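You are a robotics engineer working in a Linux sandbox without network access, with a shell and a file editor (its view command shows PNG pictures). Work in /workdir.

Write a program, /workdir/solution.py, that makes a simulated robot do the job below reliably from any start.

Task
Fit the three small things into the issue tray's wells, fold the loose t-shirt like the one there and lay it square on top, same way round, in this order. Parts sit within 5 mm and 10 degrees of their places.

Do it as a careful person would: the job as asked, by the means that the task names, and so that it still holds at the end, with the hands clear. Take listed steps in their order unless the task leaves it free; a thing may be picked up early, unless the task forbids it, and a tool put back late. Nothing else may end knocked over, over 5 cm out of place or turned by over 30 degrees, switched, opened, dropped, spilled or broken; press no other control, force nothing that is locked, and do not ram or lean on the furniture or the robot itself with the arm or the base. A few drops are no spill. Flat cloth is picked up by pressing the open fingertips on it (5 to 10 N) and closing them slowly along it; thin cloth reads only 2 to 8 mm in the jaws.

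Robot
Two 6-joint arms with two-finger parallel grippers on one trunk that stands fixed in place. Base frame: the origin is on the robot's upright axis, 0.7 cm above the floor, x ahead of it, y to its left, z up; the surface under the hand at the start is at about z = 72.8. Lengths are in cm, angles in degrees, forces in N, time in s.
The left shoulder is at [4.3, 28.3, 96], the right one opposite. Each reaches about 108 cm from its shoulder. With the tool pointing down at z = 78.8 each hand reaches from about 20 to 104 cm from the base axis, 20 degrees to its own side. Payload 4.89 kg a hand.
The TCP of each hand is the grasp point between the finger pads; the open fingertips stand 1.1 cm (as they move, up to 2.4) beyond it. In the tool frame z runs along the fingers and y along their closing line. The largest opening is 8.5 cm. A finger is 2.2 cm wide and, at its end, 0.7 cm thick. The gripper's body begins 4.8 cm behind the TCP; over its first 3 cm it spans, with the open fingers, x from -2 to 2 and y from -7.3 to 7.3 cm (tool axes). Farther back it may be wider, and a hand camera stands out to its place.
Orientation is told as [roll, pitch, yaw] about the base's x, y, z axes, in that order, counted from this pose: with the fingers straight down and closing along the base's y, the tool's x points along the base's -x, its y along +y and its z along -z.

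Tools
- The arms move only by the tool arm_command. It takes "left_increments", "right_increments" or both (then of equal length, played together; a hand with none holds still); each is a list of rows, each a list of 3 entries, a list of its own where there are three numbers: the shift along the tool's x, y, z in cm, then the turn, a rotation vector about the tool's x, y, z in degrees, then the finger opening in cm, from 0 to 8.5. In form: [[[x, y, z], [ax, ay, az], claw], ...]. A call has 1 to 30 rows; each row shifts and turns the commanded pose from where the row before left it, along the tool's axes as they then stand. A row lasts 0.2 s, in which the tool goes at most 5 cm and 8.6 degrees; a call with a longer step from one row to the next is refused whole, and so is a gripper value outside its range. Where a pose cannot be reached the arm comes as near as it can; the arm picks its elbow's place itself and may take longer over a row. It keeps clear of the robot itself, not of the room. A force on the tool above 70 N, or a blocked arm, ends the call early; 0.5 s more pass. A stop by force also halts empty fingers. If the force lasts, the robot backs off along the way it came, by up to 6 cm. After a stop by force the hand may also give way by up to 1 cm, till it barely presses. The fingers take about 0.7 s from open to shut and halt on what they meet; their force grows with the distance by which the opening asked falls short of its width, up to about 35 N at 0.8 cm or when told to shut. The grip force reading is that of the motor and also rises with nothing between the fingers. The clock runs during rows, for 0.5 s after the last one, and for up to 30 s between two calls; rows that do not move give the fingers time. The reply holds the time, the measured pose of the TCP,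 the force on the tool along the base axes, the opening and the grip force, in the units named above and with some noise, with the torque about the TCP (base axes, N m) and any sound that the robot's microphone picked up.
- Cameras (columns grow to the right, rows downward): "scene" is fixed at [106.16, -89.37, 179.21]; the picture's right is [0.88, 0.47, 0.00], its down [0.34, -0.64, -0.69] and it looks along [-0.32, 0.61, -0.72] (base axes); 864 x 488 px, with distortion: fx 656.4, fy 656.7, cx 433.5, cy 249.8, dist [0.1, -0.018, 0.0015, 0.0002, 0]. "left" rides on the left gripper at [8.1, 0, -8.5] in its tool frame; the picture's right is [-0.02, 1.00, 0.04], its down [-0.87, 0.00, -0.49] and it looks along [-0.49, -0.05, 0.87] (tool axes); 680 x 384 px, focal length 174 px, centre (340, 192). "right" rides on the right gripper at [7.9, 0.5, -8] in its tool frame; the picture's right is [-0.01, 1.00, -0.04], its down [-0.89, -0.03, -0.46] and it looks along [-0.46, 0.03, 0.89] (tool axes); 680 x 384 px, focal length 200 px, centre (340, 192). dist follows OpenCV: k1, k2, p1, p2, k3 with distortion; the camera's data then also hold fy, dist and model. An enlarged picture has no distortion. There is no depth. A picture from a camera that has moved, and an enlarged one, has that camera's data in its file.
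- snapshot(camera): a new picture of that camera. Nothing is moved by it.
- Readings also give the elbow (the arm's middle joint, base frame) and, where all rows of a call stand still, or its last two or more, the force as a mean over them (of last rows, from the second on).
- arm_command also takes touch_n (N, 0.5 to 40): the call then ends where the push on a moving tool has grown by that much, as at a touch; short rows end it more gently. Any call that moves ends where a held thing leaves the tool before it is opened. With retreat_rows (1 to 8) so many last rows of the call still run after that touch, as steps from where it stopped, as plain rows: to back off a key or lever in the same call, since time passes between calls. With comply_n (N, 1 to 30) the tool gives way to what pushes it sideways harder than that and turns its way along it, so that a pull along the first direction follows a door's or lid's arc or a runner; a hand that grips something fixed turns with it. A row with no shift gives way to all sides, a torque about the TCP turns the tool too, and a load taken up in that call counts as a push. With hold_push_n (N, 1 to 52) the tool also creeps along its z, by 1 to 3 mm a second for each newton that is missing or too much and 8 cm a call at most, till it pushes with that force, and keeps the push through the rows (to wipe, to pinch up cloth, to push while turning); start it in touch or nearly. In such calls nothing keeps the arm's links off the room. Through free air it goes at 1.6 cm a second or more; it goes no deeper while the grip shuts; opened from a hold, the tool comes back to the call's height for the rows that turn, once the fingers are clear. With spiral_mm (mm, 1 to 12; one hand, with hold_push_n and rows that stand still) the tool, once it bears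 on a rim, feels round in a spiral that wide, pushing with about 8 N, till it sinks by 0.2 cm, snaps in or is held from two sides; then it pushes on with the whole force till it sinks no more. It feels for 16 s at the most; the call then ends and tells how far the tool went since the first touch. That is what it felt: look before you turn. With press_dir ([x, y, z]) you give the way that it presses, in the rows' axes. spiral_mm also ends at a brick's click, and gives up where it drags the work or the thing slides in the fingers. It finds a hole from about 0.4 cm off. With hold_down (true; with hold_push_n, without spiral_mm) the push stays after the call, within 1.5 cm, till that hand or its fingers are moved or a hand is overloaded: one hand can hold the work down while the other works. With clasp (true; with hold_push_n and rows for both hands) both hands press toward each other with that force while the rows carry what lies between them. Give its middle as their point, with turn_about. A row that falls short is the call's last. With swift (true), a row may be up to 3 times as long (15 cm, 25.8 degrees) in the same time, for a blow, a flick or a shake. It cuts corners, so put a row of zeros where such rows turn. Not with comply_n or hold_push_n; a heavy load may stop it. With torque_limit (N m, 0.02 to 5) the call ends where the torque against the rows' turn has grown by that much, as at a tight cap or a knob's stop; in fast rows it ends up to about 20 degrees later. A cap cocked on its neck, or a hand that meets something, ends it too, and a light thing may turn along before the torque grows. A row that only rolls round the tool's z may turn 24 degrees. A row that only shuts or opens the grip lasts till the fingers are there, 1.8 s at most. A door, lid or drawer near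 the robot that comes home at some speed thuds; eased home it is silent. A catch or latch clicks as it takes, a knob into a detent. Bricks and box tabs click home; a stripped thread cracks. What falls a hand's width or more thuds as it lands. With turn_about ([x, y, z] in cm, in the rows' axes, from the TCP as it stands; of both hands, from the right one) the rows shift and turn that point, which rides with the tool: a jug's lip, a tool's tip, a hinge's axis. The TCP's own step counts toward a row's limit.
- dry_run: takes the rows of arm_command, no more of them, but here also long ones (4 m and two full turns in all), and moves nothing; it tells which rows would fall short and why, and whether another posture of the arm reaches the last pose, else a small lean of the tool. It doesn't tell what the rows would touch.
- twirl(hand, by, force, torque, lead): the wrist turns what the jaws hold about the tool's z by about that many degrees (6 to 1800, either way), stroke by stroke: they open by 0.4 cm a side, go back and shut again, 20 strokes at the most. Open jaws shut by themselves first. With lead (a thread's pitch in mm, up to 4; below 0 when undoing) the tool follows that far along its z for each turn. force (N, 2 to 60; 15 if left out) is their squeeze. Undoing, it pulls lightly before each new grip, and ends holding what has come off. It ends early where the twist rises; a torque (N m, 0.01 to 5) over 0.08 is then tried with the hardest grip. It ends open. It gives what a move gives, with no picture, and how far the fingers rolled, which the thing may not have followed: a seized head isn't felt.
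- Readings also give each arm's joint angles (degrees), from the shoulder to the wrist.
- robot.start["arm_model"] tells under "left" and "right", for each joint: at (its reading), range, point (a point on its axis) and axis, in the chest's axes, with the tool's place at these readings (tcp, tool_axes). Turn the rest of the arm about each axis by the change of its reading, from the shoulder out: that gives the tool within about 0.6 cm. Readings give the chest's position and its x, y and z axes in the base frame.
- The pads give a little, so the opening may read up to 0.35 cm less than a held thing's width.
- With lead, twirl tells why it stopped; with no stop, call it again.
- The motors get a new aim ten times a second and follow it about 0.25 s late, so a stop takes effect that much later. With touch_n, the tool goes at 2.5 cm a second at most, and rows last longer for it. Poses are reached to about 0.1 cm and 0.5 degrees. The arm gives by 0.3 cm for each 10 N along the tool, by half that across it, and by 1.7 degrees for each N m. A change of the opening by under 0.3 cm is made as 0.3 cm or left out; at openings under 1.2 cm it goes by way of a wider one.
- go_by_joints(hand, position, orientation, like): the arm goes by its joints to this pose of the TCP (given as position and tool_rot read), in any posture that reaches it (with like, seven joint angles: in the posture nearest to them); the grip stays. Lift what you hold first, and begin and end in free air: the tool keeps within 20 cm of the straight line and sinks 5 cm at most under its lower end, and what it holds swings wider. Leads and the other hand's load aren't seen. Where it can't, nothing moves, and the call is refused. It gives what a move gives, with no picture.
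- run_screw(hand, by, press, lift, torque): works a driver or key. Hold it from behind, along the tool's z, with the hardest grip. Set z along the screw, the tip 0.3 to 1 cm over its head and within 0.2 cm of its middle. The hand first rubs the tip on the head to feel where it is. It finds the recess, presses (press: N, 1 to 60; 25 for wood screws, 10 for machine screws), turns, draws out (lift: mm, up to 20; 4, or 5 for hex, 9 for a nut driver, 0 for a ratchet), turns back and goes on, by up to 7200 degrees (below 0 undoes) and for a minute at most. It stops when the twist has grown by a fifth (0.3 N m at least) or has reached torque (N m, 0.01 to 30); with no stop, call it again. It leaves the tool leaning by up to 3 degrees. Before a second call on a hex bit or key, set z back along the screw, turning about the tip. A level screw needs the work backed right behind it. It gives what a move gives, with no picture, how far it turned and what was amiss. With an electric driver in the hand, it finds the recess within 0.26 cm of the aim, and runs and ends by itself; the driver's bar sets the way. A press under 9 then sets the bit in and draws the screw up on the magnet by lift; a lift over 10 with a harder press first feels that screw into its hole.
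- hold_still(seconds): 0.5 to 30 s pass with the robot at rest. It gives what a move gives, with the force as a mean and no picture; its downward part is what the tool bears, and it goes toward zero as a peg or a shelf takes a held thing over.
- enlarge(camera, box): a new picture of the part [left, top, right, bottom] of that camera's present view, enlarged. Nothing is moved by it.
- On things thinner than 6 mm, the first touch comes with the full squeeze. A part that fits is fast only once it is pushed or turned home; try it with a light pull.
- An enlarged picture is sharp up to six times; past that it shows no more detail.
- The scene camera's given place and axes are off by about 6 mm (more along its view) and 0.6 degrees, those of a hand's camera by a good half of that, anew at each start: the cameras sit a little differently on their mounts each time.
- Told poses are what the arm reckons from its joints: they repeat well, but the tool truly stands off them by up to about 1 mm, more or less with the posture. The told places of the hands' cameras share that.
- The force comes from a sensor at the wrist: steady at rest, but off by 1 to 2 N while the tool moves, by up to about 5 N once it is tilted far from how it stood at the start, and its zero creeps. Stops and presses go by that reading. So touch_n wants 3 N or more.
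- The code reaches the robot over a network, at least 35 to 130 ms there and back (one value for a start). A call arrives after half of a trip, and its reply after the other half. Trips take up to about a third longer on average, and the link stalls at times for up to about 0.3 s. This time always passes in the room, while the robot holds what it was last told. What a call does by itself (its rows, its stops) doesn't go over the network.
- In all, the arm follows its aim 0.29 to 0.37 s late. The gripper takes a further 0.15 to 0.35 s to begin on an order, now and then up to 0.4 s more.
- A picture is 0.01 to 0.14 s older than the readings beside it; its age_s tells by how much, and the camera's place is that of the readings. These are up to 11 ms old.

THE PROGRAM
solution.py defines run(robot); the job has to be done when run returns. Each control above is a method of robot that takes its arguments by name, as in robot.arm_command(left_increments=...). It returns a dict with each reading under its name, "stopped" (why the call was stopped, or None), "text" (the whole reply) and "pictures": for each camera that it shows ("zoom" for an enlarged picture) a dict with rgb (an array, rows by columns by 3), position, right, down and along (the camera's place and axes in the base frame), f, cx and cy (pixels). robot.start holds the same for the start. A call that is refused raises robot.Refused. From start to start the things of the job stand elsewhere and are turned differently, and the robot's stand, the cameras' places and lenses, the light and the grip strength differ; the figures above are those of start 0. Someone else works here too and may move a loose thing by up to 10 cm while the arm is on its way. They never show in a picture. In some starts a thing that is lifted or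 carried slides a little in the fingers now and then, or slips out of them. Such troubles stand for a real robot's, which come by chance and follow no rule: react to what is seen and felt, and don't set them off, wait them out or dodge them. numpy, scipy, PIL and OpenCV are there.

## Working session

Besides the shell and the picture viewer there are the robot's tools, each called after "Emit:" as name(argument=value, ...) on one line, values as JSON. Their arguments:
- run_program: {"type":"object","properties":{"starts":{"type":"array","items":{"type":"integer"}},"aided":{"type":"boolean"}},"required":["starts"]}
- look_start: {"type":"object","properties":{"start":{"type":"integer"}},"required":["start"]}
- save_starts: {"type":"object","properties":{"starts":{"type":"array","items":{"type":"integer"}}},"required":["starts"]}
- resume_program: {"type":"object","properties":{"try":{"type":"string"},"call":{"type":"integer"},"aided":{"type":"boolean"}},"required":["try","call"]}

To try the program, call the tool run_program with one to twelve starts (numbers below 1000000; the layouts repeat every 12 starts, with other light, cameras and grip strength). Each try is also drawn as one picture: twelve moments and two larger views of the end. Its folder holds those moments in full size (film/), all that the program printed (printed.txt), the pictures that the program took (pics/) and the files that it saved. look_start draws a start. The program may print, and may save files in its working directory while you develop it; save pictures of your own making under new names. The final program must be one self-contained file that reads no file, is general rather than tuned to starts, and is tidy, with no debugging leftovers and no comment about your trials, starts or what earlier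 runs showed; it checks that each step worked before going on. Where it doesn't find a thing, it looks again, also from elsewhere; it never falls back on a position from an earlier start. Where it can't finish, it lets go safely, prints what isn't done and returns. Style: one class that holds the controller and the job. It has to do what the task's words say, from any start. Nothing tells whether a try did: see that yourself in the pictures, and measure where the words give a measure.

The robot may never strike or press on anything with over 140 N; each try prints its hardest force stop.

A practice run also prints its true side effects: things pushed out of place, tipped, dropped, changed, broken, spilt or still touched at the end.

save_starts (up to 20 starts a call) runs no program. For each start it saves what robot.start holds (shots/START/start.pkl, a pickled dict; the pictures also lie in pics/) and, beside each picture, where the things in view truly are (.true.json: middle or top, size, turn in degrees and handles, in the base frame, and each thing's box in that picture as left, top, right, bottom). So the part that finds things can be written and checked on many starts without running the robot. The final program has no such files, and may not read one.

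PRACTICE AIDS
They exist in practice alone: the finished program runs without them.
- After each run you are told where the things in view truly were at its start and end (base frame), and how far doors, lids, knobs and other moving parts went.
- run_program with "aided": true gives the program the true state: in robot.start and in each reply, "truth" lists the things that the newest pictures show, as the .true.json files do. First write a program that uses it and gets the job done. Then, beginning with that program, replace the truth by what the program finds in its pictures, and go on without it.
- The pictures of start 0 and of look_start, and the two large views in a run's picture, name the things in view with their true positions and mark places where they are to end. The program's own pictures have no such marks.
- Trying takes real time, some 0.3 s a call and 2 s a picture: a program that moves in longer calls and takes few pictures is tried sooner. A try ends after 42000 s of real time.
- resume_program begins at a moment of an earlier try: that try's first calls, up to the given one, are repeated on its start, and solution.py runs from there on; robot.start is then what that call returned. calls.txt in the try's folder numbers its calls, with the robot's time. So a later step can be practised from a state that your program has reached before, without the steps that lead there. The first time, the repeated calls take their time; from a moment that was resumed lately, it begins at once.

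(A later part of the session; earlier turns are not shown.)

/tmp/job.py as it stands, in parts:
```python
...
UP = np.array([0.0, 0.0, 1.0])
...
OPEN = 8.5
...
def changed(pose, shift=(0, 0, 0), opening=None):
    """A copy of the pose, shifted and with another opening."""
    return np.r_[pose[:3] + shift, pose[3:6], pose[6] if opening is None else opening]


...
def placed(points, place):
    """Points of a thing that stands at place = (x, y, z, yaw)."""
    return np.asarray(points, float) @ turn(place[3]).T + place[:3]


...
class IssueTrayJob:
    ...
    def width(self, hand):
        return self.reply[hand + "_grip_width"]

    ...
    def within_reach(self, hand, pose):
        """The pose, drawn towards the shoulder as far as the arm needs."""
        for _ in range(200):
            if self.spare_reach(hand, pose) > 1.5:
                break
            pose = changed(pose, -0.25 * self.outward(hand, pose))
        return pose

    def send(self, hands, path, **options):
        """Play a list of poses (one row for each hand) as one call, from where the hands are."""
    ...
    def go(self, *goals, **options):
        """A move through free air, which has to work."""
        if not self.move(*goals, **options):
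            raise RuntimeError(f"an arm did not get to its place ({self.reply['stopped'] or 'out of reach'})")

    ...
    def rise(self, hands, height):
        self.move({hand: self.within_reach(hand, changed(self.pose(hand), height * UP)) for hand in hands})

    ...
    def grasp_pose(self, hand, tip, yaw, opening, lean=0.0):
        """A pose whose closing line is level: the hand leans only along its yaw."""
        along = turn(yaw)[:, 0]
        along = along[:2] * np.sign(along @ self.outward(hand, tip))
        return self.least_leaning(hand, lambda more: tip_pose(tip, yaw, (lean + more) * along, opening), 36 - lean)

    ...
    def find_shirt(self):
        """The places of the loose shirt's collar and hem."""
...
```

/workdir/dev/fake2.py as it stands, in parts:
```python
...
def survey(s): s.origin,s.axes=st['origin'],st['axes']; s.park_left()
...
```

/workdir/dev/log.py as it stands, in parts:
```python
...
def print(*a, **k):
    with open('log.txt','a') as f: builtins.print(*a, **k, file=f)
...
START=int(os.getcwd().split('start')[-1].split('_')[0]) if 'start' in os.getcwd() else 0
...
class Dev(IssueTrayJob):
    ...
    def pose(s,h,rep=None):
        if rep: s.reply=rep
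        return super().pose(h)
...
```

```bash
cd /workdir; cat dev/log.py dev/c3.py dev/mk.sh dev/sm.py dev/cl.py dev/fake2.py
```

```text
import builtins, os, pickle, time, json
def print(*a, **k):
    with open('log.txt','a') as f: builtins.print(*a, **k, file=f)
np.set_printoptions(precision=2, suppress=True, linewidth=200)
START=int(os.getcwd().split('start')[-1].split('_')[0]) if 'start' in os.getcwd() else 0
class Spy:
    def __init__(s,r):
        s.r=r; s.start=r.start; s.Refused=r.Refused; s.T={t['name']:t for t in r.start.get('truth',[])}; s.t0=time.time(); s.n=0
    def __getattr__(s,name):
        def call(**k):
            rep=getattr(s.r,name)(**k); s.n+=1
            for t in rep.get('truth',[]): s.T[t['name']]=t
            if name=='arm_command':
                import inspect
                tag='>'.join(f.function for f in inspect.stack(0)[1:6][::-1] if f.function not in('send','move','run','<module>','_run_code','_run_module_as_main','main'))
                hs=[h for h in HANDS if h+'_increments' in k]
                print(f"#{s.n} [{time.time()-s.t0:.0f}s t={rep['clock']}] {tag} n={len(k[hs[0]+'_increments'])}",*[f"| {h[0]} {s.job.pose(h,rep)[:6].round(1).tolist()} F{rep[h+'_wrist_force']} w{rep[h+'_grip_width']}" for h in hs],*(['STOP',rep['stopped']] if rep['stopped'] else []),*[('NOTE',x,y) for x,y in rep.items() if not x.startswith(('left_','right_','chest','pict','text','truth','clock','stopped','taken','arm_model','left joints','right joints'))])
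            return rep
        return call
class Dev(IssueTrayJob):
    def __init__(s,robot):
        spy=Spy(robot); spy.job=s; super().__init__(spy)
    def pose(s,h,rep=None):
        if rep: s.reply=rep
        return super().pose(h)
    def picture_of(s,middle,half):
        p=super().picture_of(middle,half)
        import inspect
        pickle.dump(dict(p,rgb=None,middle=middle,half=half,origin=s.origin,frame=s.axes,truth=dict(s.robot.T),who=[f.function for f in inspect.stack(0)[1:5]],state={k:v for k,v in vars(s).items() if k not in('robot','reply','camera')}),open(f'look{s.robot.n:03d}.pkl','wb'))
        return p
    def true(s,name):
        t=s.robot.T.get(name)
        if t is None: return None
        if 'own_corners' in t: return dict(oc=s.L(t['own_corners']).round(1).tolist(),neck=s.L(t['neck']).round(1).tolist(),top=round(t['top_z']-float(s.origin[2]),1),co=s.L(t['corners'])[:,:2].round(1).tolist())
        return np.r_[s.L([*t['centre'][:2],t['foot_top_z'][0]]),t['yaw']-heading(s.axes[:,0]),t['tilt']]
    def inspect(s,thing,guess):
        r=super().inspect(thing,guess); name=[k for k in THINGS if THINGS[k]['shade'] is thing['shade']][0]
        print('INSPECT',name,'fallen' if thing is FALLEN_TORCH else '',r,'true',s.true(name)); return r
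    def carry(s,*a,**k):
        try: super().carry(*a,**k)
        finally: s.robot.snapshot(camera='scene'); print('CARRY',s.true('yellow t-shirt'))
    def pinch(s,*a,**k):
        print('PINCH',a[0]['left'][0],a[0]['right'][0],*a[1:]); return super().pinch(*a,**k)
    def true_frame(s):
        T=s.robot.T; tray=T['issue tray']; oc=np.array(T['yellow t-shirt']['own_corners'])
        return np.array([*tray['centre'][:2],tray['foot_top_z'][0]]),heading(oc[0]-oc[1])-90
    def L(s,p): return (np.array(p)-s.origin)@s.axes
def traced(name,what):
    def f(s,*a,**k):
        r=getattr(IssueTrayJob,name)(s,*a,**k); print(name.upper(),str(r).replace('array',''),'tray',s.tray,'true',s.true(what)); return r
    setattr(Dev,name,f)
for n in('still_at','survey','find_pile','find_tray'): traced(n,'issue tray')
for n in('find_shirt','find_doubled_shirt','lies_neatly'): traced(n,'yellow t-shirt')
def run(robot):
    try: Dev(robot).run()
    except Exception:
        import traceback; print('CRASH',traceback.format_exc()); builtins.print('CRASH, see log.txt')
ORDER=[12, 49, 38, 39, 16, 77, 78, 43, 80, 45, 58, 83]
A=LAYING
B=([(10,54),(-6,52),(-6,52),(-6,52)],[(-1.2,45),(12.8,30)],[(1,21),(-7,11),(-10.8,5.5)])
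C=([(10,54),(-6,52),(-6,52),(-6,52)],[(0.5,45),(17,28.5)],[(4,21),(-6,11.5),(-10.8,5.5)])
LAYING=[B,C,A][ORDER.index(START)%3]
def carry(s,*a,**k):
    try: IssueTrayJob.carry(s,*a,**k)
    finally: s.robot.snapshot(camera='scene'); s.robot.snapshot(camera='left'); print('CARRY',s.true('yellow t-shirt'))
Dev.carry=carry
old=Dev.lies_neatly
def lies(s,pile):
    r=old(s,pile)
    for l in(10,-10): s.look(placed((4,0,4),pile),(20,17),40,0,(0,l))
    return r
Dev.lies_neatly=lies
#!/bin/bash
cd /workdir; cat src/*.py "$@" > solution.py; python3 -c "import ast;ast.parse(open('/workdir/solution.py').read())"; awk 'length>120{print FILENAME": "FNR" long"}' src/*.py
import sys,re,glob
for d in sorted(glob.glob(f'/workdir/runs/{sys.argv[1]}_start*'),key=lambda d:int(d.split('start')[-1])):
    out=[]
    for l in open(d+'/log.txt'):
        w='/'.join(h+x for h,x in re.findall(r'\| ([lr]) [^|]*? w([0-9.]+)',l))
        if re.search(r'pinch n=',l): out.append('P:'+w)
        elif 'carry>' in l and l[0]=='#':
            if not out or out[-1].split(':')[-1]!=w: out.append('c:'+w)
        elif l.startswith('FIND_DOUB'): v=re.findall(r'-?\d+\.?\d*',l.split('tray')[0].replace('float64','')); out.append('D(%s)'%','.join(str(round(float(v[i]),1)) for i in(0,1,4,5,7,8)))
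        elif l.startswith(('Stopped','CRASH')): out.append(l.strip()[:60])
        elif l.startswith('LIES'): out.append(l.split()[1]+' top'+l.split("'top':")[1][:5])
        if 'STOP' in l and 'lower' not in l: out.append('STOP')
    print(d.split('start')[-1],*out)
import sys; sys.path.insert(0,'/workdir/dev')
from lab import *
run,what=sys.argv[1:3]; only=[int(a) for a in sys.argv[3:]]
ims=[];nm=[]
for d in dirs(run):
    if only and num(d) not in only: continue
    L=looks(d)
    if what=='h1':
        for p in [p for p in L if 'find_doubled_shirt' in p['who']]: ims.append(top(p,(-12,62,.7),(23,34),5.5,10)); nm.append(num(d))
    if what=='h2':
        for p in [p for p in L if 'lies_neatly' in p['who']][:1]:
            pile=np.r_[p['middle'][:2]-(4,0),0]; p['place']=p['place']-pile
            im=top(p,(4,0,4),(23,19.5),8,50); cv2.rectangle(im,(int(6*8),int(6*8)),(int(33*8),int(40.1*8)),(255,0,0)); ims.append(im); nm.append(num(d))
tile(ims,4,nm)
"""Kinematic stand-in: runs solution.py's cloth part with stubbed sightings, checks row limits and code paths."""
import numpy as np, sys, os, glob, pickle
sys.path.insert(0,'/workdir/dev')
from fake import Fake, Rot, D
class F(Fake):
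    def __init__(s,n,readings):
        super().__init__(n); s.shut={'left':.4,'right':.4}; s.readings=list(readings)
    def reply(s):
        r=super().reply()
        for h,(p,R) in s.P.items():
            r[h+'_grip_width']=max(s.w[h],s.shut[h]); y=np.degrees(np.arctan2(-R[0,1],R[1,1]))
            r[h+'_joint angles']=[0,0,0,0,0,0,y*(1 if h=='left' else -1)]
        r['stopped']=None; return r
    def arm_command(s,**k):
        if k.get('hold_push_n') and s.readings: s.shut=dict(zip(('left','right'),s.readings.pop(0)))
        elif k.get('touch_n'): s.shut['right']=.4
        return super().arm_command(**k)
n=int(sys.argv[1]); readings=eval(sys.argv[2]) if len(sys.argv)>2 else [(.65,.4),(.2,.4),(.35,.4),(.65,.65)]
st=pickle.load(open(sorted(glob.glob(f'/workdir/runs/013_start{n}/look*.pkl'))[-1],'rb'))['state']
d=f'/tmp/fake/x_start{n}'; os.makedirs(d,exist_ok=True); os.chdir(d); open('log.txt','w')
g={}; exec(compile(open('/workdir/solution.py').read(),'/workdir/solution.py','exec'),g); J=g['IssueTrayJob']; A=np.array
def survey(s): s.origin,s.axes=st['origin'],st['axes']; s.park_left()
J.survey=survey; J.seat=lambda s,name:None
def stub(name,f):
    old=getattr(J,name)
    def new(s,*a,**k):
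        try: old(s,*a,**k)
        except RuntimeError: pass
        return f(s)
    setattr(J,name,new)
stub('find_shirt',lambda s:(A([11,49,0,-22.]),A([17,61,0,0.])))
stub('find_doubled_shirt',lambda s:(A([6.4,61,0,0.]),A([4.5,62,0,0.]),-28.))
stub('find_tray',lambda s:None); stub('find_pile',lambda s:s.tray.copy())
f=F(n,readings); g['run'](f); print(n,'t',round(f.t,1)); os.system('tail -n 3 log.txt | cut -c1-200; grep -A14 CRASH log.txt | tail -8; grep Stopped log.txt')
```

```bash
cd /workdir; cat dev/lab.py; python3 dev/sm.py 013; echo; python3 dev/sm.py 015; ls runs | awk -F_ '{print $1}' | sort -u | tr '\n' ' '
```

```text
import sys,glob,re,pickle,os
sys.path.insert(0,'/workdir/dev')
import numpy as np, cv2
from PIL import Image
from sheet import tile,num
import util
np.set_printoptions(precision=2,suppress=True,linewidth=200)
src=''.join(open(f).read() for f in sorted(glob.glob('/workdir/src/*.py')))
open('/tmp/job.py','w').write(src); sys.path.insert(0,'/tmp')
from job import *
def dirs(run): return sorted(glob.glob(f'/workdir/runs/{run}_start*'),key=num)
def looks(d):
    out=[]
    for f,g in zip(sorted(glob.glob(d+'/look*.pkl')),sorted(glob.glob(d+'/pics/*_zoom.png'))):
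        p=pickle.load(open(f,'rb')); p['n']=f[-7:-4]; p['rgb']=np.array(Image.open(g).convert('RGB')); out.append(p)
    return out
def job(p):
    j=IssueTrayJob.__new__(IssueTrayJob); vars(j).update(p['state']); return j
def fit(im,w,h):
    k=min(w/im.shape[1],h/im.shape[0]); return cv2.resize(im,None,fx=k,fy=k,interpolation=cv2.INTER_AREA)
def top(p,mid,half,s,g=5):
    G=level_grid(np.array(mid,float),half,1/s)[::-1,::-1]; im=sample(p,p['rgb'],G); o=im.copy()
    for u in np.arange(-100,200,g):
        r=int(round((mid[0]+half[0]-u)*s)); c=int(round((mid[1]+half[1]-u)*s)); cv2.line(o,(0,r),(9999,r),(255,255,255)); cv2.line(o,(c,0),(c,9999),(255,255,255))
    im=cv2.addWeighted(im,.8,o,.2,0)
    for u in np.arange(-100,200,g):
        r=int(round((mid[0]+half[0]-u)*s)); c=int(round((mid[1]+half[1]-u)*s)); cv2.putText(im,str(u),(1,r),0,.33,(255,255,255)); cv2.putText(im,str(u),(c,im.shape[0]-3),0,.33,(255,255,255))
    return im
12 P:l0.65/r0.4 P:l0.59 P:l0.59 P:l0.65 P:l0.19 P:l0.25 c:l0.25/r0.4 D(7.9,61.7,2.8,64.7,1.0,-29.8) P:l0.25/r0.37 c:l0.19/r0.37 D(6.8,63.1,1.0,65.9,4.0,-29.2) Stopped: the tray was not found again Stopped: the tray was not found again
16 P:l0.35/r0.38 c:l0.32/r0.35 D(6.8,61.0,4.6,61.7,0.0,-28.4) P:l0.8/r0.64 c:l0.77/r0.64 c:l0.7/r0.64 c:l0.7/r0.61 True top 7.1, Stopped: the tray was not found again
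38 P:l0.33/r0.44 c:l0.29/r0.44 D(6.7,61.7,4.9,63.2,0.5,-28.2) Stopped: the tray was not found again Stopped: the tray was not found again
39 P:l0.35/r0.43 c:l0.35/r0.41 D(6.4,61.3,5.2,62.6,8.5,-29.2) Stopped: the tray was not found again Stopped: the tray was not found again
43 P:l0.3/r0.34 D(6.9,61.5,5.2,62.6,-2.5,-28.6) Stopped: the tray was not found again Stopped: the tray was not found again
45 P:l0.33/r0.4 D(6.7,61.4,4.6,62.9,-0.5,-28.0) Stopped: the tray was not found again Stopped: the tray was not found again
49 P:l0.32/r0.41 c:l0.32/r0.35 D(6.7,61.5,4.6,63.8,2.5,-28.0) P:l0.72/r0.67 c:l0.72/r0.64 c:l0.67/r0.64 c:l0.64/r0.64 True top 7.6, Stopped: the tray was not found again
58 P:l0.36/r0.36 D(6.7,61.3,5.5,61.7,7.0,-29.4) Stopped: the tray was not found again Stopped: the tray was not found again
77 P:l0.36/r0.44 c:l0.32/r0.4 D(6.5,61.3,5.2,62.6,1.5,-27.4) Stopped: the tray was not found again Stopped: the tray was not found again
78 P:l0.36/r0.36 D(6.8,61.1,4.9,62.9,1.0,-27.8) P:l0.65/r0.65 c:l0.6/r0.65 True top 7.2,
80 P:l0.34/r0.34 D(6.4,61.0,4.3,62.3,0.0,-27.6) Stopped: the tray was not found again Stopped: the tray was not found again
83 P:l0.4/r0.4 c:l0.4/r0.35 D(6.7,61.4,4.9,63.8,-1.5,-28.4) Stopped: the tray was not found again Stopped: the tray was not found again

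12 P:l0.4/r0.37 c:l0.37/r0.37 D(6.0,61.7,4.6,62.6,0.0,-28.0) P:l0.81/r0.78 c:l0.81/r0.71 c:l0.78/r0.71 True top 8.5,
16 P:l0.8/r0.38 P:l0.45 c:l0.19/r0.35 D(6.1,61.7,4.0,62.9,1.0,-28.6) P:l0.8/r0.7 c:l0.8/r0.67 c:l0.77/r0.67 c:l0.7/r0.67 True top 7.9,
38 P:l0.36/r0.33 c:l0.33/r0.33 D(5.9,62.1,4.6,62.9,-0.5,-28.6) P:l0.75/r0.64 c:l0.75/r0.6 c:l0.72/r0.6 c:l0.68/r0.6 True top 9.0,
39 P:l0.89/r0.43 P:l0.16 P:l0.24 P:l0.32 c:l0.32/r0.43 D(6.5,62.6,2.2,66.2,2.5,-28.8) P:l0.73/r0.43 P:l0.24 P:l0.27 c:l0.27/r0.43 D(6.7,66.2,1.0,71.6,6.5,-29.8) P:l0.76/r0.76 c:l0.76/r0.68 c:l0.73/r0.65 True top 8.0,
43 P:l0.49/r0.42 c:l0.42/r0.42 D(6.3,62.0,4.3,62.9,1.0,-29.0) P:l0.8/r0.68 c:l0.76/r0.68 c:l0.72/r0.68 c:l0.72/r0.65 True top 7.3,
45 P:l0.36/r0.33 c:l0.33/r0.33 D(6.0,62.1,4.0,63.2,-0.5,-28.4) P:l0.76/r0.79 c:l0.76/r0.76 c:l0.73/r0.76 True top 8.3,
49 P:l0.72/r0.41 P:l0.32 c:l0.32/r0.35 D(5.4,61.0,3.7,65.6,5.5,-28.0) P:l0.72/r0.67 c:l0.72/r0.64 c:l0.67/r0.64 c:l0.64/r0.64 True top 7.6,
58 P:l0.83/r0.4 P:l0.72 P:l0.14 P:l0.25 c:l0.25/r0.4 D(6.9,62.0,4.6,62.9,0.0,-28.8) P:l0.76/r0.65 c:l0.72/r0.65 c:l0.72/r0.61 True top 7.8,
77 P:l0.72/r0.44 P:l0.2 P:l0.72 P:l0.2 P:l0.32 c:l0.32/r0.4 D(4.4,60.0,6.1,59.9,-2.0,-28.2) P:l0.52/r0.72 P:l0.0/r0.44 P:l0.0 P:l0.2 P:l0.28 c:l0.24/r0.44 D(3.0,61.4,-5.9,60.5,-9.0,-26.0) P:l0.92/r0.0 P:r0.12 P:r0.0 P:r3.6 STOP P:r3.2 STOP P:r0.0 Stopped: the t-shirt could not be pinched up
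78 P:l0.75/r0.36 P:l0.05 P:l0.29 c:l0.29/r0.36 D(5.7,61.9,3.1,65.9,5.0,-28.4) P:l0.81/r0.68 c:l0.75/r0.68 c:l0.73/r0.68 False top 7.7,
80 P:l0.34/r0.46 c:l0.34/r0.42 D(6.0,61.8,4.9,61.7,-0.5,-27.8) P:l0.76/r0.68 c:l0.76/r0.65 c:l0.72/r0.65 c:l0.68/r0.65 True top 6.6,
83 P:l0.79/r0.4 P:l0.68 P:l0.24 P:l0.35 c:l0.33/r0.4 D(4.8,60.0,6.4,59.0,-3.0,-28.2) P:l0.4/r0.48 c:l0.35/r0.48 D(6.1,59.8,1.0,59.0,-3.0,-29.8) P:l0.77/r0.33 P:r0.79 c:l0.77/r0.77 c:l0.73/r0.77 c:l0.73/r0.73 False top 8.3,
002 003 004 007 008 009 010 011 012 013 014 015 
```

View /workdir/start0/pics/000_scene.png

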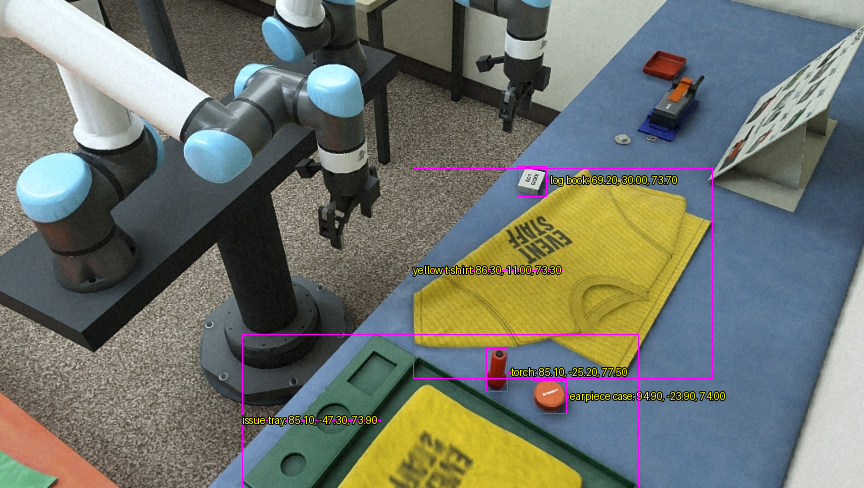

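```bash
cd /workdir; ls runs/013_start38 | head -20; ls runs | head -5; ls runs/*.py 2>/dev/null; for r in 013 015; do for n in 77 83; do grep -B2 -m1 'pinch n=' runs/${r}_start$n/log.txt | cut -c1-260;  grep -m1 -A0 '^PINCH' runs/${r}_start$n/log.txt | cut -c1-200; grep -m1 '^FIND_SHIRT' runs/${r}_start$n/log.txt | cut -c1-330; done; done
```

```text
calls.txt
film
film.png
log.txt
look004.pkl
look006.pkl
look008.pkl
look010.pkl
look012.pkl
look014.pkl
look016.pkl
look018.pkl
look020.pkl
look022.pkl
look025.pkl
look033.pkl
look035.pkl
look037.pkl
look039.pkl
look041.pkl
002_start4
003_start9
004_start1
004_start10
004_start11
#122 [242s t=163.5] pinch>pinch>go n=16 | l [10.4, 69.6, 9.4, -21.8, 23.2, -9.1] F[0.2, 2.4, -0.4] w3.69 | r [-2.9, 34.1, 9.0, -21.9, -0.2, 0.3] F[-0.6, 0.6, 0.1] w4.52
#123 [254s t=164.6] pinch>pinch>go n=2 | l [10.4, 69.7, 3.3, -22.2, 23.1, -9.7] F[0.6, 2.0, -0.1] w3.69 | r [-3.0, 34.0, 3.0, -21.8, 0.0, -0.4] F[-0.5, 0.5, 0.4] w4.52
#124 [612s t=172.7] double_shirt>straighten>pinch>pinch n=8 | l [10.7, 69.4, 3.0, -22.1, 23.4, -9.7] F[0.0, -0.6, 8.1] w0.36 | r [-3.0, 34.2, 2.8, -21.8, 0.4, 0.0] F[0.3, 1.8, 7.1] w0.44
PINCH [[11.3, 69.3, 0.3], [-3.0, 34.0, 0.3]] -22.0 [3.7, 4.5] 2 [0.4, 1.1, 0.0]
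FIND_SHIRT (([ 11.2,  48.8,   0. , -22. ]), ([17.8, 61.1,  0. ,  0. ])) tray [0. 0. 0. 0.] true {'oc': [[16.9, 85.9, 0.4], [16.7, 36.1, 0.4], [-16.9, 21.4, 0.4], [10.6, 87.8, 0.4]], 'neck': [9.1, 49.2, 0.8], 'top': 2.2, 'co': [[-19.4, 20.6], [16.7, 36.1], [16.9, 85.9], [-14.2, 85.7]]}
#95 [130s t=130.9] pinch>pinch>go n=13 | l [10.8, 69.6, 9.2, -21.8, 5.5, -2.1] F[-0.7, 0.6, -0.1] w3.67 | r [-3.2, 34.3, 9.0, -22.2, 0.1, -0.0] F[0.2, -0.9, -0.3] w4.51
#96 [167s t=132.9] pinch>pinch>go n=2 | l [10.7, 69.2, 3.2, -21.8, 5.5, -2.1] F[-0.4, 0.7, -0.1] w3.67 | r [-3.2, 33.9, 3.0, -21.7, 0.1, -0.0] F[0.1, -0.2, 0.5] w4.51
#97 [528s t=141.4] double_shirt>straighten>pinch>pinch n=8 | l [10.9, 69.1, 2.9, -22.2, 5.8, -2.8] F[-1.6, -2.6, 6.2] w0.4 | r [-3.1, 34.1, 2.7, -21.7, 0.1, 0.3] F[1.0, 1.4, 7.0] w0.4
PINCH [[11.0, 69.3, 0.3], [-3.3, 34.0, 0.3]] -22.0 [3.7, 4.5] 2 [0.4, 1.1, 0.0]
FIND_SHIRT (([ 10.9,  48.8,   0. , -22. ]), ([17.2, 61.1,  0. ,  0. ])) tray [0. 0. 0. 0.] true {'oc': [[16.6, 86.0, 0.2], [16.7, 36.2, 0.2], [-16.9, 21.4, 0.3], [10.2, 87.9, 0.3]], 'neck': [8.9, 49.4, 0.6], 'top': 2.1, 'co': [[-19.5, 20.6], [16.7, 36.2], [16.6, 86.0], [-14.6, 85.7]]}
#79 [175s t=112.5] pinch>pinch>go n=17 | l [10.4, 69.6, 9.5, -22.0, 23.0, -9.5] F[0.2, 1.1, -1.0] w3.56 | r [-2.9, 34.0, 9.0, -21.8, 0.1, 0.3] F[-0.5, 0.1, -0.3] w4.52
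#80 [188s t=113.7] pinch>pinch>go n=2 | l [10.4, 69.7, 3.3, -22.1, 23.5, -9.2] F[0.3, 2.4, -0.2] w3.56 | r [-3.0, 34.0, 3.0, -22.2, -0.2, -0.1] F[-0.3, -0.1, -0.1] w4.52
#81 [580s t=122.4] double_shirt>straighten>pinch>pinch n=8 | l [10.7, 69.4, 3.0, -22.3, 23.5, -9.5] F[-1.6, 0.4, 6.6] w0.72 | r [-2.9, 34.2, 2.8, -22.2, 0.3, 0.2] F[1.6, 3.0, 6.6] w0.44
PINCH [11.27 69.26  0.3 ] [-2.96 34.03  0.3 ] -22.0 {'left': 3.5, 'right': 4.5} 2
FIND_SHIRT (([ 11.2,  48.8,   0. , -22. ]), ([17.5, 61.1,  0. ,  0. ])) tray [0. 0. 0. 0.] true {'oc': [[16.7, 86.0, 0.4], [16.6, 36.2, 0.4], [-16.9, 21.4, 0.4], [10.3, 87.9, 0.4]], 'neck': [9.0, 49.3, 0.8], 'top': 2.2, 'co': [[-19.4, 20.6], [16.6, 36.2], [16.7, 86.0], [-14.4, 85.7]]}
#79 [112s t=114.5] pinch>pinch>go n=14 | l [10.9, 69.5, 9.2, -22.0, 6.4, -2.7] F[-0.8, 0.1, -0.4] w3.48 | r [-3.0, 34.3, 8.9, -21.5, -0.0, -0.0] F[0.1, -0.2, -0.7] w4.51
#80 [154s t=116.5] pinch>pinch>go n=2 | l [11.1, 69.3, 3.2, -22.0, 6.4, -2.7] F[-0.4, 1.0, 0.3] w3.48 | r [-3.0, 34.0, 3.0, -22.0, -0.0, -0.0] F[1.1, -0.5, 0.8] w4.51
#81 [633s t=125.0] double_shirt>straighten>pinch>pinch n=8 | l [11.1, 69.1, 3.0, -22.1, 6.5, -2.8] F[-1.5, -1.8, 7.0] w0.79 | r [-2.9, 34.2, 2.7, -22.2, 0.4, 0.4] F[1.6, 4.1, 7.3] w0.4
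PINCH [11.27 69.26  0.3 ] [-2.96 34.03  0.3 ] -22.0 {'left': 3.5, 'right': 4.5} 2
FIND_SHIRT (([ 11.2,  48.8,   0. , -22. ]), ([17.5, 61.1,  0. ,  0. ])) tray [0. 0. 0. 0.] true {'oc': [[16.6, 86.0, 0.2], [16.7, 36.2, 0.2], [-16.9, 21.4, 0.3], [10.3, 87.8, 0.3]], 'neck': [8.9, 49.4, 0.6], 'top': 2.1, 'co': [[-19.4, 20.6], [16.7, 36.2], [16.6, 86.0], [-14.5, 85.7]]}
```

```bash
cd /workdir; sed -n '124,125p' runs/013_start77/calls.txt | cut -c1-900; echo; sed -n '81,82p' runs/015_start77/calls.txt | cut -c1-900; ls runs/013_start77 | grep -v look; grep -n "hold_push" dev/*.py | cut -c1-220
```

```text
124 172.7 s arm_command
125 175.9 s arm_command

81 122.4 s arm_command
82 124.7 s arm_command
calls.txt
film
film.png
log.txt
pics
printed.txt
solution.py
dev/base.py:44:                if s.last['stopped'] or 'hold_push_n' in kw or np.linalg.norm(p-s.cmd[h][0]) > 1.0:
dev/base.py:155:        s.play({h:[(p,R,w)]*4+[(p,R,w*(1-k/rows)) for k in range(1,rows+1)] for h,(p,R) in G.items()},'pinch',hold_push_n=push,**kw)
dev/e1.py:15:    c.move({'left': (None,)}, rows=4, hold_push_n=7, tag='push')
dev/e1.py:16:    c.move({'left': (None,None,0)}, rows=10, hold_push_n=7, tag='close')
dev/e5.py:95:            c.play({'right':[(p,R,8.5)]*8+[(p+c.v*dv*.75*k/6,R,8.5) for k in range(1,7)]},'slide',hold_push_n=5,press_dir=[float(x) for x in R.T@-UP]); c.let_go(['right'],w=8.5)
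dev/fake2.py:15:        if k.get('hold_push_n') and s.readings: s.shut=dict(zip(('left','right'),s.readings.pop(0)))
dev/k3.py:9:            if 'hold_push_n' in kw:
dev/k3.py:42:        s.play({h:[(p,R,w[h])]*4+[(p,R,w[h]*(1-k/rows)) for k in range(1,rows+1)] for h,(p,R) in G.items()},'pinch',hold_push_n=push,**kw)
```

```bash
cd /workdir; awk '/def pinch/,/def cloth_pose/' runs/013_start77/solution.py | head -45; diff <(awk '/^def tip_pose/,/^def project/' runs/013_start77/solution.py) <(awk '/^def tip_pose/,/^def project/' solution.py); cat dev/sc.py; cat dev/sheet.py | head -60
```

```text
    def pinch(self, spots, yaw, openings, sheets, aside):
        """Pinch up so many sheets at a spot for each hand; a hand that fails tries again a little aside.

        Leaves in self.held, for each hand, the fingertips' place, the yaw and the lean along it.
        """
        spots, openings = dict(zip(HANDS, spots)), dict(zip(HANDS, openings))
        fewest, most = SHEETS[sheets]
        hands, self.held = HANDS, np.zeros((2, 5))
        for shift in (0, 1, -1, 0, 1, -1):
            poses = {}
            for hand in hands:
                tip = spots[hand] + shift * aside
                poses[hand] = self.grasp_pose(hand, tip + 0.5 * UP, yaw, openings[hand])
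                self.held[HANDS.index(hand)] = *tip, yaw, poses[hand][4:6] @ turn(yaw)[:2, 0]
            self.go({hand: self.within_reach(hand, changed(poses[hand], 6 * UP)) for hand in hands})
            self.go(poses)
            closing = np.r_[1, 1, 1, np.linspace(1, 0, sheets + 3)]
            self.send(hands, [[changed(self.pose(hand), opening=openings[hand] * part) for hand in hands]
                              for part in closing], hold_push_n=7.0)
            hands = [hand for hand in HANDS if not fewest <= self.width(hand) <= most]
            if not hands:
                return sum(openings.values())
            for hand in hands:
                openings[hand] += 0.4 if self.width(hand) < fewest else -0.4
            self.let_go(hands, openings[hands[0]], 4)
        raise RuntimeError("the t-shirt could not be pinched up")

    def cloth_pose(self, hand, hold):
    def pinch(s,*a,**k):
        print('PINCH',*[np.round(x,1).tolist() for x in a]); return super().pinch(*a,**k)
    def true_frame(s):
        T=s.robot.T; tray=T['issue tray']; oc=np.array(T['yellow t-shirt']['own_corners'])
        return np.array([*tray['centre'][:2],tray['foot_top_z'][0]]),heading(oc[0]-oc[1])-90
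    def L(s,p): return (np.array(p)-s.origin)@s.axes
def traced(name,what):
    def f(s,*a,**k):
        r=getattr(IssueTrayJob,name)(s,*a,**k); print(name.upper(),str(r).replace('array',''),'tray',s.tray,'true',s.true(what)); return r
    setattr(Dev,name,f)
for n in('still_at','survey','find_pile','find_tray'): traced(n,'issue tray')
for n in('find_shirt','find_doubled_shirt','lies_neatly'): traced(n,'yellow t-shirt')
def run(robot): Dev(robot).run()
import sys; sys.path.insert(0,'/workdir/dev')
from lab import *
import sheet
# sc.py RUN starts(comma) indices(comma) u v z radius size
run=sys.argv[1]; ns=list(map(int,sys.argv[2].split(','))); idx=list(map(int,sys.argv[3].split(','))); u,v,z,r,size=map(float,sys.argv[4:9])
ims=[];nm=[]
for n in ns:
    fs=sorted(glob.glob(f'/workdir/runs/{run}_start{n}/pics/*_scene.png')); o,psi=sheet.frame(n)
    for i in idx:
        c=util.load(fs[i]); P=o+turn(psi)@[u,v,z]; px=util.project(c,P[None])[0]; k=c['f']*r/np.linalg.norm(P-c['position'])
        s=size/(2*k); M=np.array([[s,0,size/2-s*px[0]],[0,s,size/2-s*px[1]]]); ims.append(cv2.warpAffine(c['rgb'],M,(int(size),int(size)),flags=cv2.INTER_CUBIC)); nm.append(f'{n}:{i}')
tile(ims,int(sys.argv[9]) if len(sys.argv)>9 else len(idx),nm)
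import sys,glob,re
sys.path.insert(0,'/workdir/dev')
from util import *
from base import unit,UP
def frame(n):
    T=truth(n%12); t=T['issue tray']; oc=np.array(T['yellow t-shirt']['own_corners']); h=oc[0]-oc[1]; psi=np.degrees(np.arctan2(h[1],h[0]))-90
    return np.array([*t['centre'][:2],t['foot_top_z'][0]]),psi
def num(d): return int(re.search(r'start(\d+)',d).group(1))
def top(cam,n,u0=-35,u1=20,v0=5,v1=105,s=5,z=0.5):
    o,psi=frame(n); us=u1-(np.arange(int((u1-u0)*s))+.5)/s; vs=v1-(np.arange(int((v1-v0)*s))+.5)/s
    U,V=np.meshgrid(us,vs,indexing='ij'); P=o+U[...,None]*unit(psi)+V[...,None]*unit(psi+90)+z*UP
    uv=project(cam,P).astype(np.float32)-.5; im=cv2.remap(cam['rgb'],uv[...,0],uv[...,1],cv2.INTER_CUBIC); g=im.copy()
    for u in range(-100,100,10): cv2.line(g,(0,int((u1-u)*s)),(9999,int((u1-u)*s)),(255,255,255))
    for v in range(-100,200,10): cv2.line(g,(int((v1-v)*s),0),(int((v1-v)*s),9999),(255,255,255))
    im=cv2.addWeighted(im,.8,g,.2,0)
    for u in range(-100,100,10): cv2.putText(im,str(u),(1,int((u1-u)*s)),0,.33,(255,255,255))
    for v in range(-100,200,10): cv2.putText(im,str(v),(int((v1-v)*s),im.shape[0]-3),0,.33,(255,255,255))
    return im
def tile(ims,cols,names=None,out='/workdir/pics/o.png'):
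    h=max(i.shape[0] for i in ims); w=max(i.shape[1] for i in ims); rows=-(-len(ims)//cols); W=np.zeros((h*rows,w*cols,3),np.uint8)
    for k,i in enumerate(ims):
        i=np.ascontiguousarray(i)
        if i.ndim==2: i=np.dstack([i]*3)
        if names: cv2.putText(i,str(names[k]),(22,16),0,.55,(0,0,0),3); cv2.putText(i,str(names[k]),(22,16),0,.55,(255,255,255),1)
        W[k//cols*h:k//cols*h+i.shape[0],k%cols*w:k%cols*w+i.shape[1]]=i
    save(out,W)
if __name__=='__main__':
    m=sys.argv[1]
    if m=='seq':   # seq RUN kind from to
        fs=sorted(glob.glob(f'/workdir/runs/{sys.argv[2]}/pics/*_{sys.argv[3]}.png'))[int(sys.argv[4]):int(sys.argv[5])]
        tile([cv2.resize(load(f)['rgb'],(480,271),interpolation=cv2.INTER_AREA) for f in fs],3,[f.split('/')[-1] for f in fs])
    if m=='top':   # top RUNNO index [u0 u1 v0 v1 s z cols]
        ims=[];nm=[]; a=[float(x) for x in sys.argv[4:]]
        for d in sorted(glob.glob(f'/workdir/runs/{sys.argv[2]}_start*'),key=num):
            fs=sorted(glob.glob(d+'/pics/*_zoom.png'))
            for i in map(int,sys.argv[3].split(',')):
                if -len(fs)<=i<len(fs): ims.append(top(load(fs[i]),num(d),*a[:6])); nm.append(num(d))
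        tile(ims,int(a[6]) if len(a)>6 else 3,nm)
```

```bash
cd /workdir; cat > dev/c4.py <<'EOF'
CFG={0:(-6.3,2.5,7),1:(-6.3,3.1,7),2:(-6.3,3.7,7),3:(-6.3,4.3,7),4:(-7.3,2.5,7),5:(-7.3,3.1,7),6:(-7.3,3.7,7),7:(-7.3,4.3,7),
     8:(-6.3,3.1,4),9:(-6.3,3.7,4),10:(-7.3,3.1,4),11:(-7.3,3.7,4)}
def work(s):
    s.survey(); collar,hem=s.find_shirt()
    s.go({'right':np.r_[-10,10,35,0,0,0,OPEN]})
    x,w,push=CFG[START%12]; H=['left']
    for k,(dx,y) in enumerate([(0,19),(0,19),(1.7,15)]):
        p=s.grasp_pose('left',placed((x+dx,y,0.8),collar),collar[3],w); lean=np.hypot(*p[4:6])
        p=s.grasp_pose('left',placed((x+dx+1.1*min(1,lean/12),y,0.8),collar),collar[3],w)
        s.go({'left':s.within_reach('left',changed(p,6*UP))})
        if k==0: s.robot.enlarge(camera='left',box=[220,90,460,300])
        s.go({'left':p})
        s.send(H,[[changed(s.pose('left'),opening=w*f)] for f in np.r_[1,1,1,np.linspace(1,0,5)]],hold_push_n=float(push))
        print('RES',k,x,w,push,round(lean),s.width('left'))
        s.robot.enlarge(camera='left',box=[220,90,460,300])
        s.send(H,[[changed(s.pose('left'),opening=w*f)] for f in np.linspace(0,1,5)[1:]],hold_push_n=4.0)
        s.rise(H,6)
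        s.robot.enlarge(camera='left',box=[220,90,460,300])
Dev.work=work
Dev.tidy_up=lambda s:None
EOF
dev/mk.sh dev/log.py dev/c4.py; python3 dev/fake2.py 38
```

```text
#24 [1s t=28.2] work n=4 | l [12.2, 64.7, 3.3, -22.0, 31.5, -12.7] F[0.0, 0.0, 0.0] w3.7
#25 [1s t=29.2] work>rise n=2 | l [12.2, 64.7, 9.3, -22.0, 31.5, -12.7] F[0.0, 0.0, 0.0] w3.7
Not done: the torch is not in its well; the log book is not in its well; the earpiece case is not in its well; the t-shirt is not folded neatly onto the pile
38 t 29.2
```

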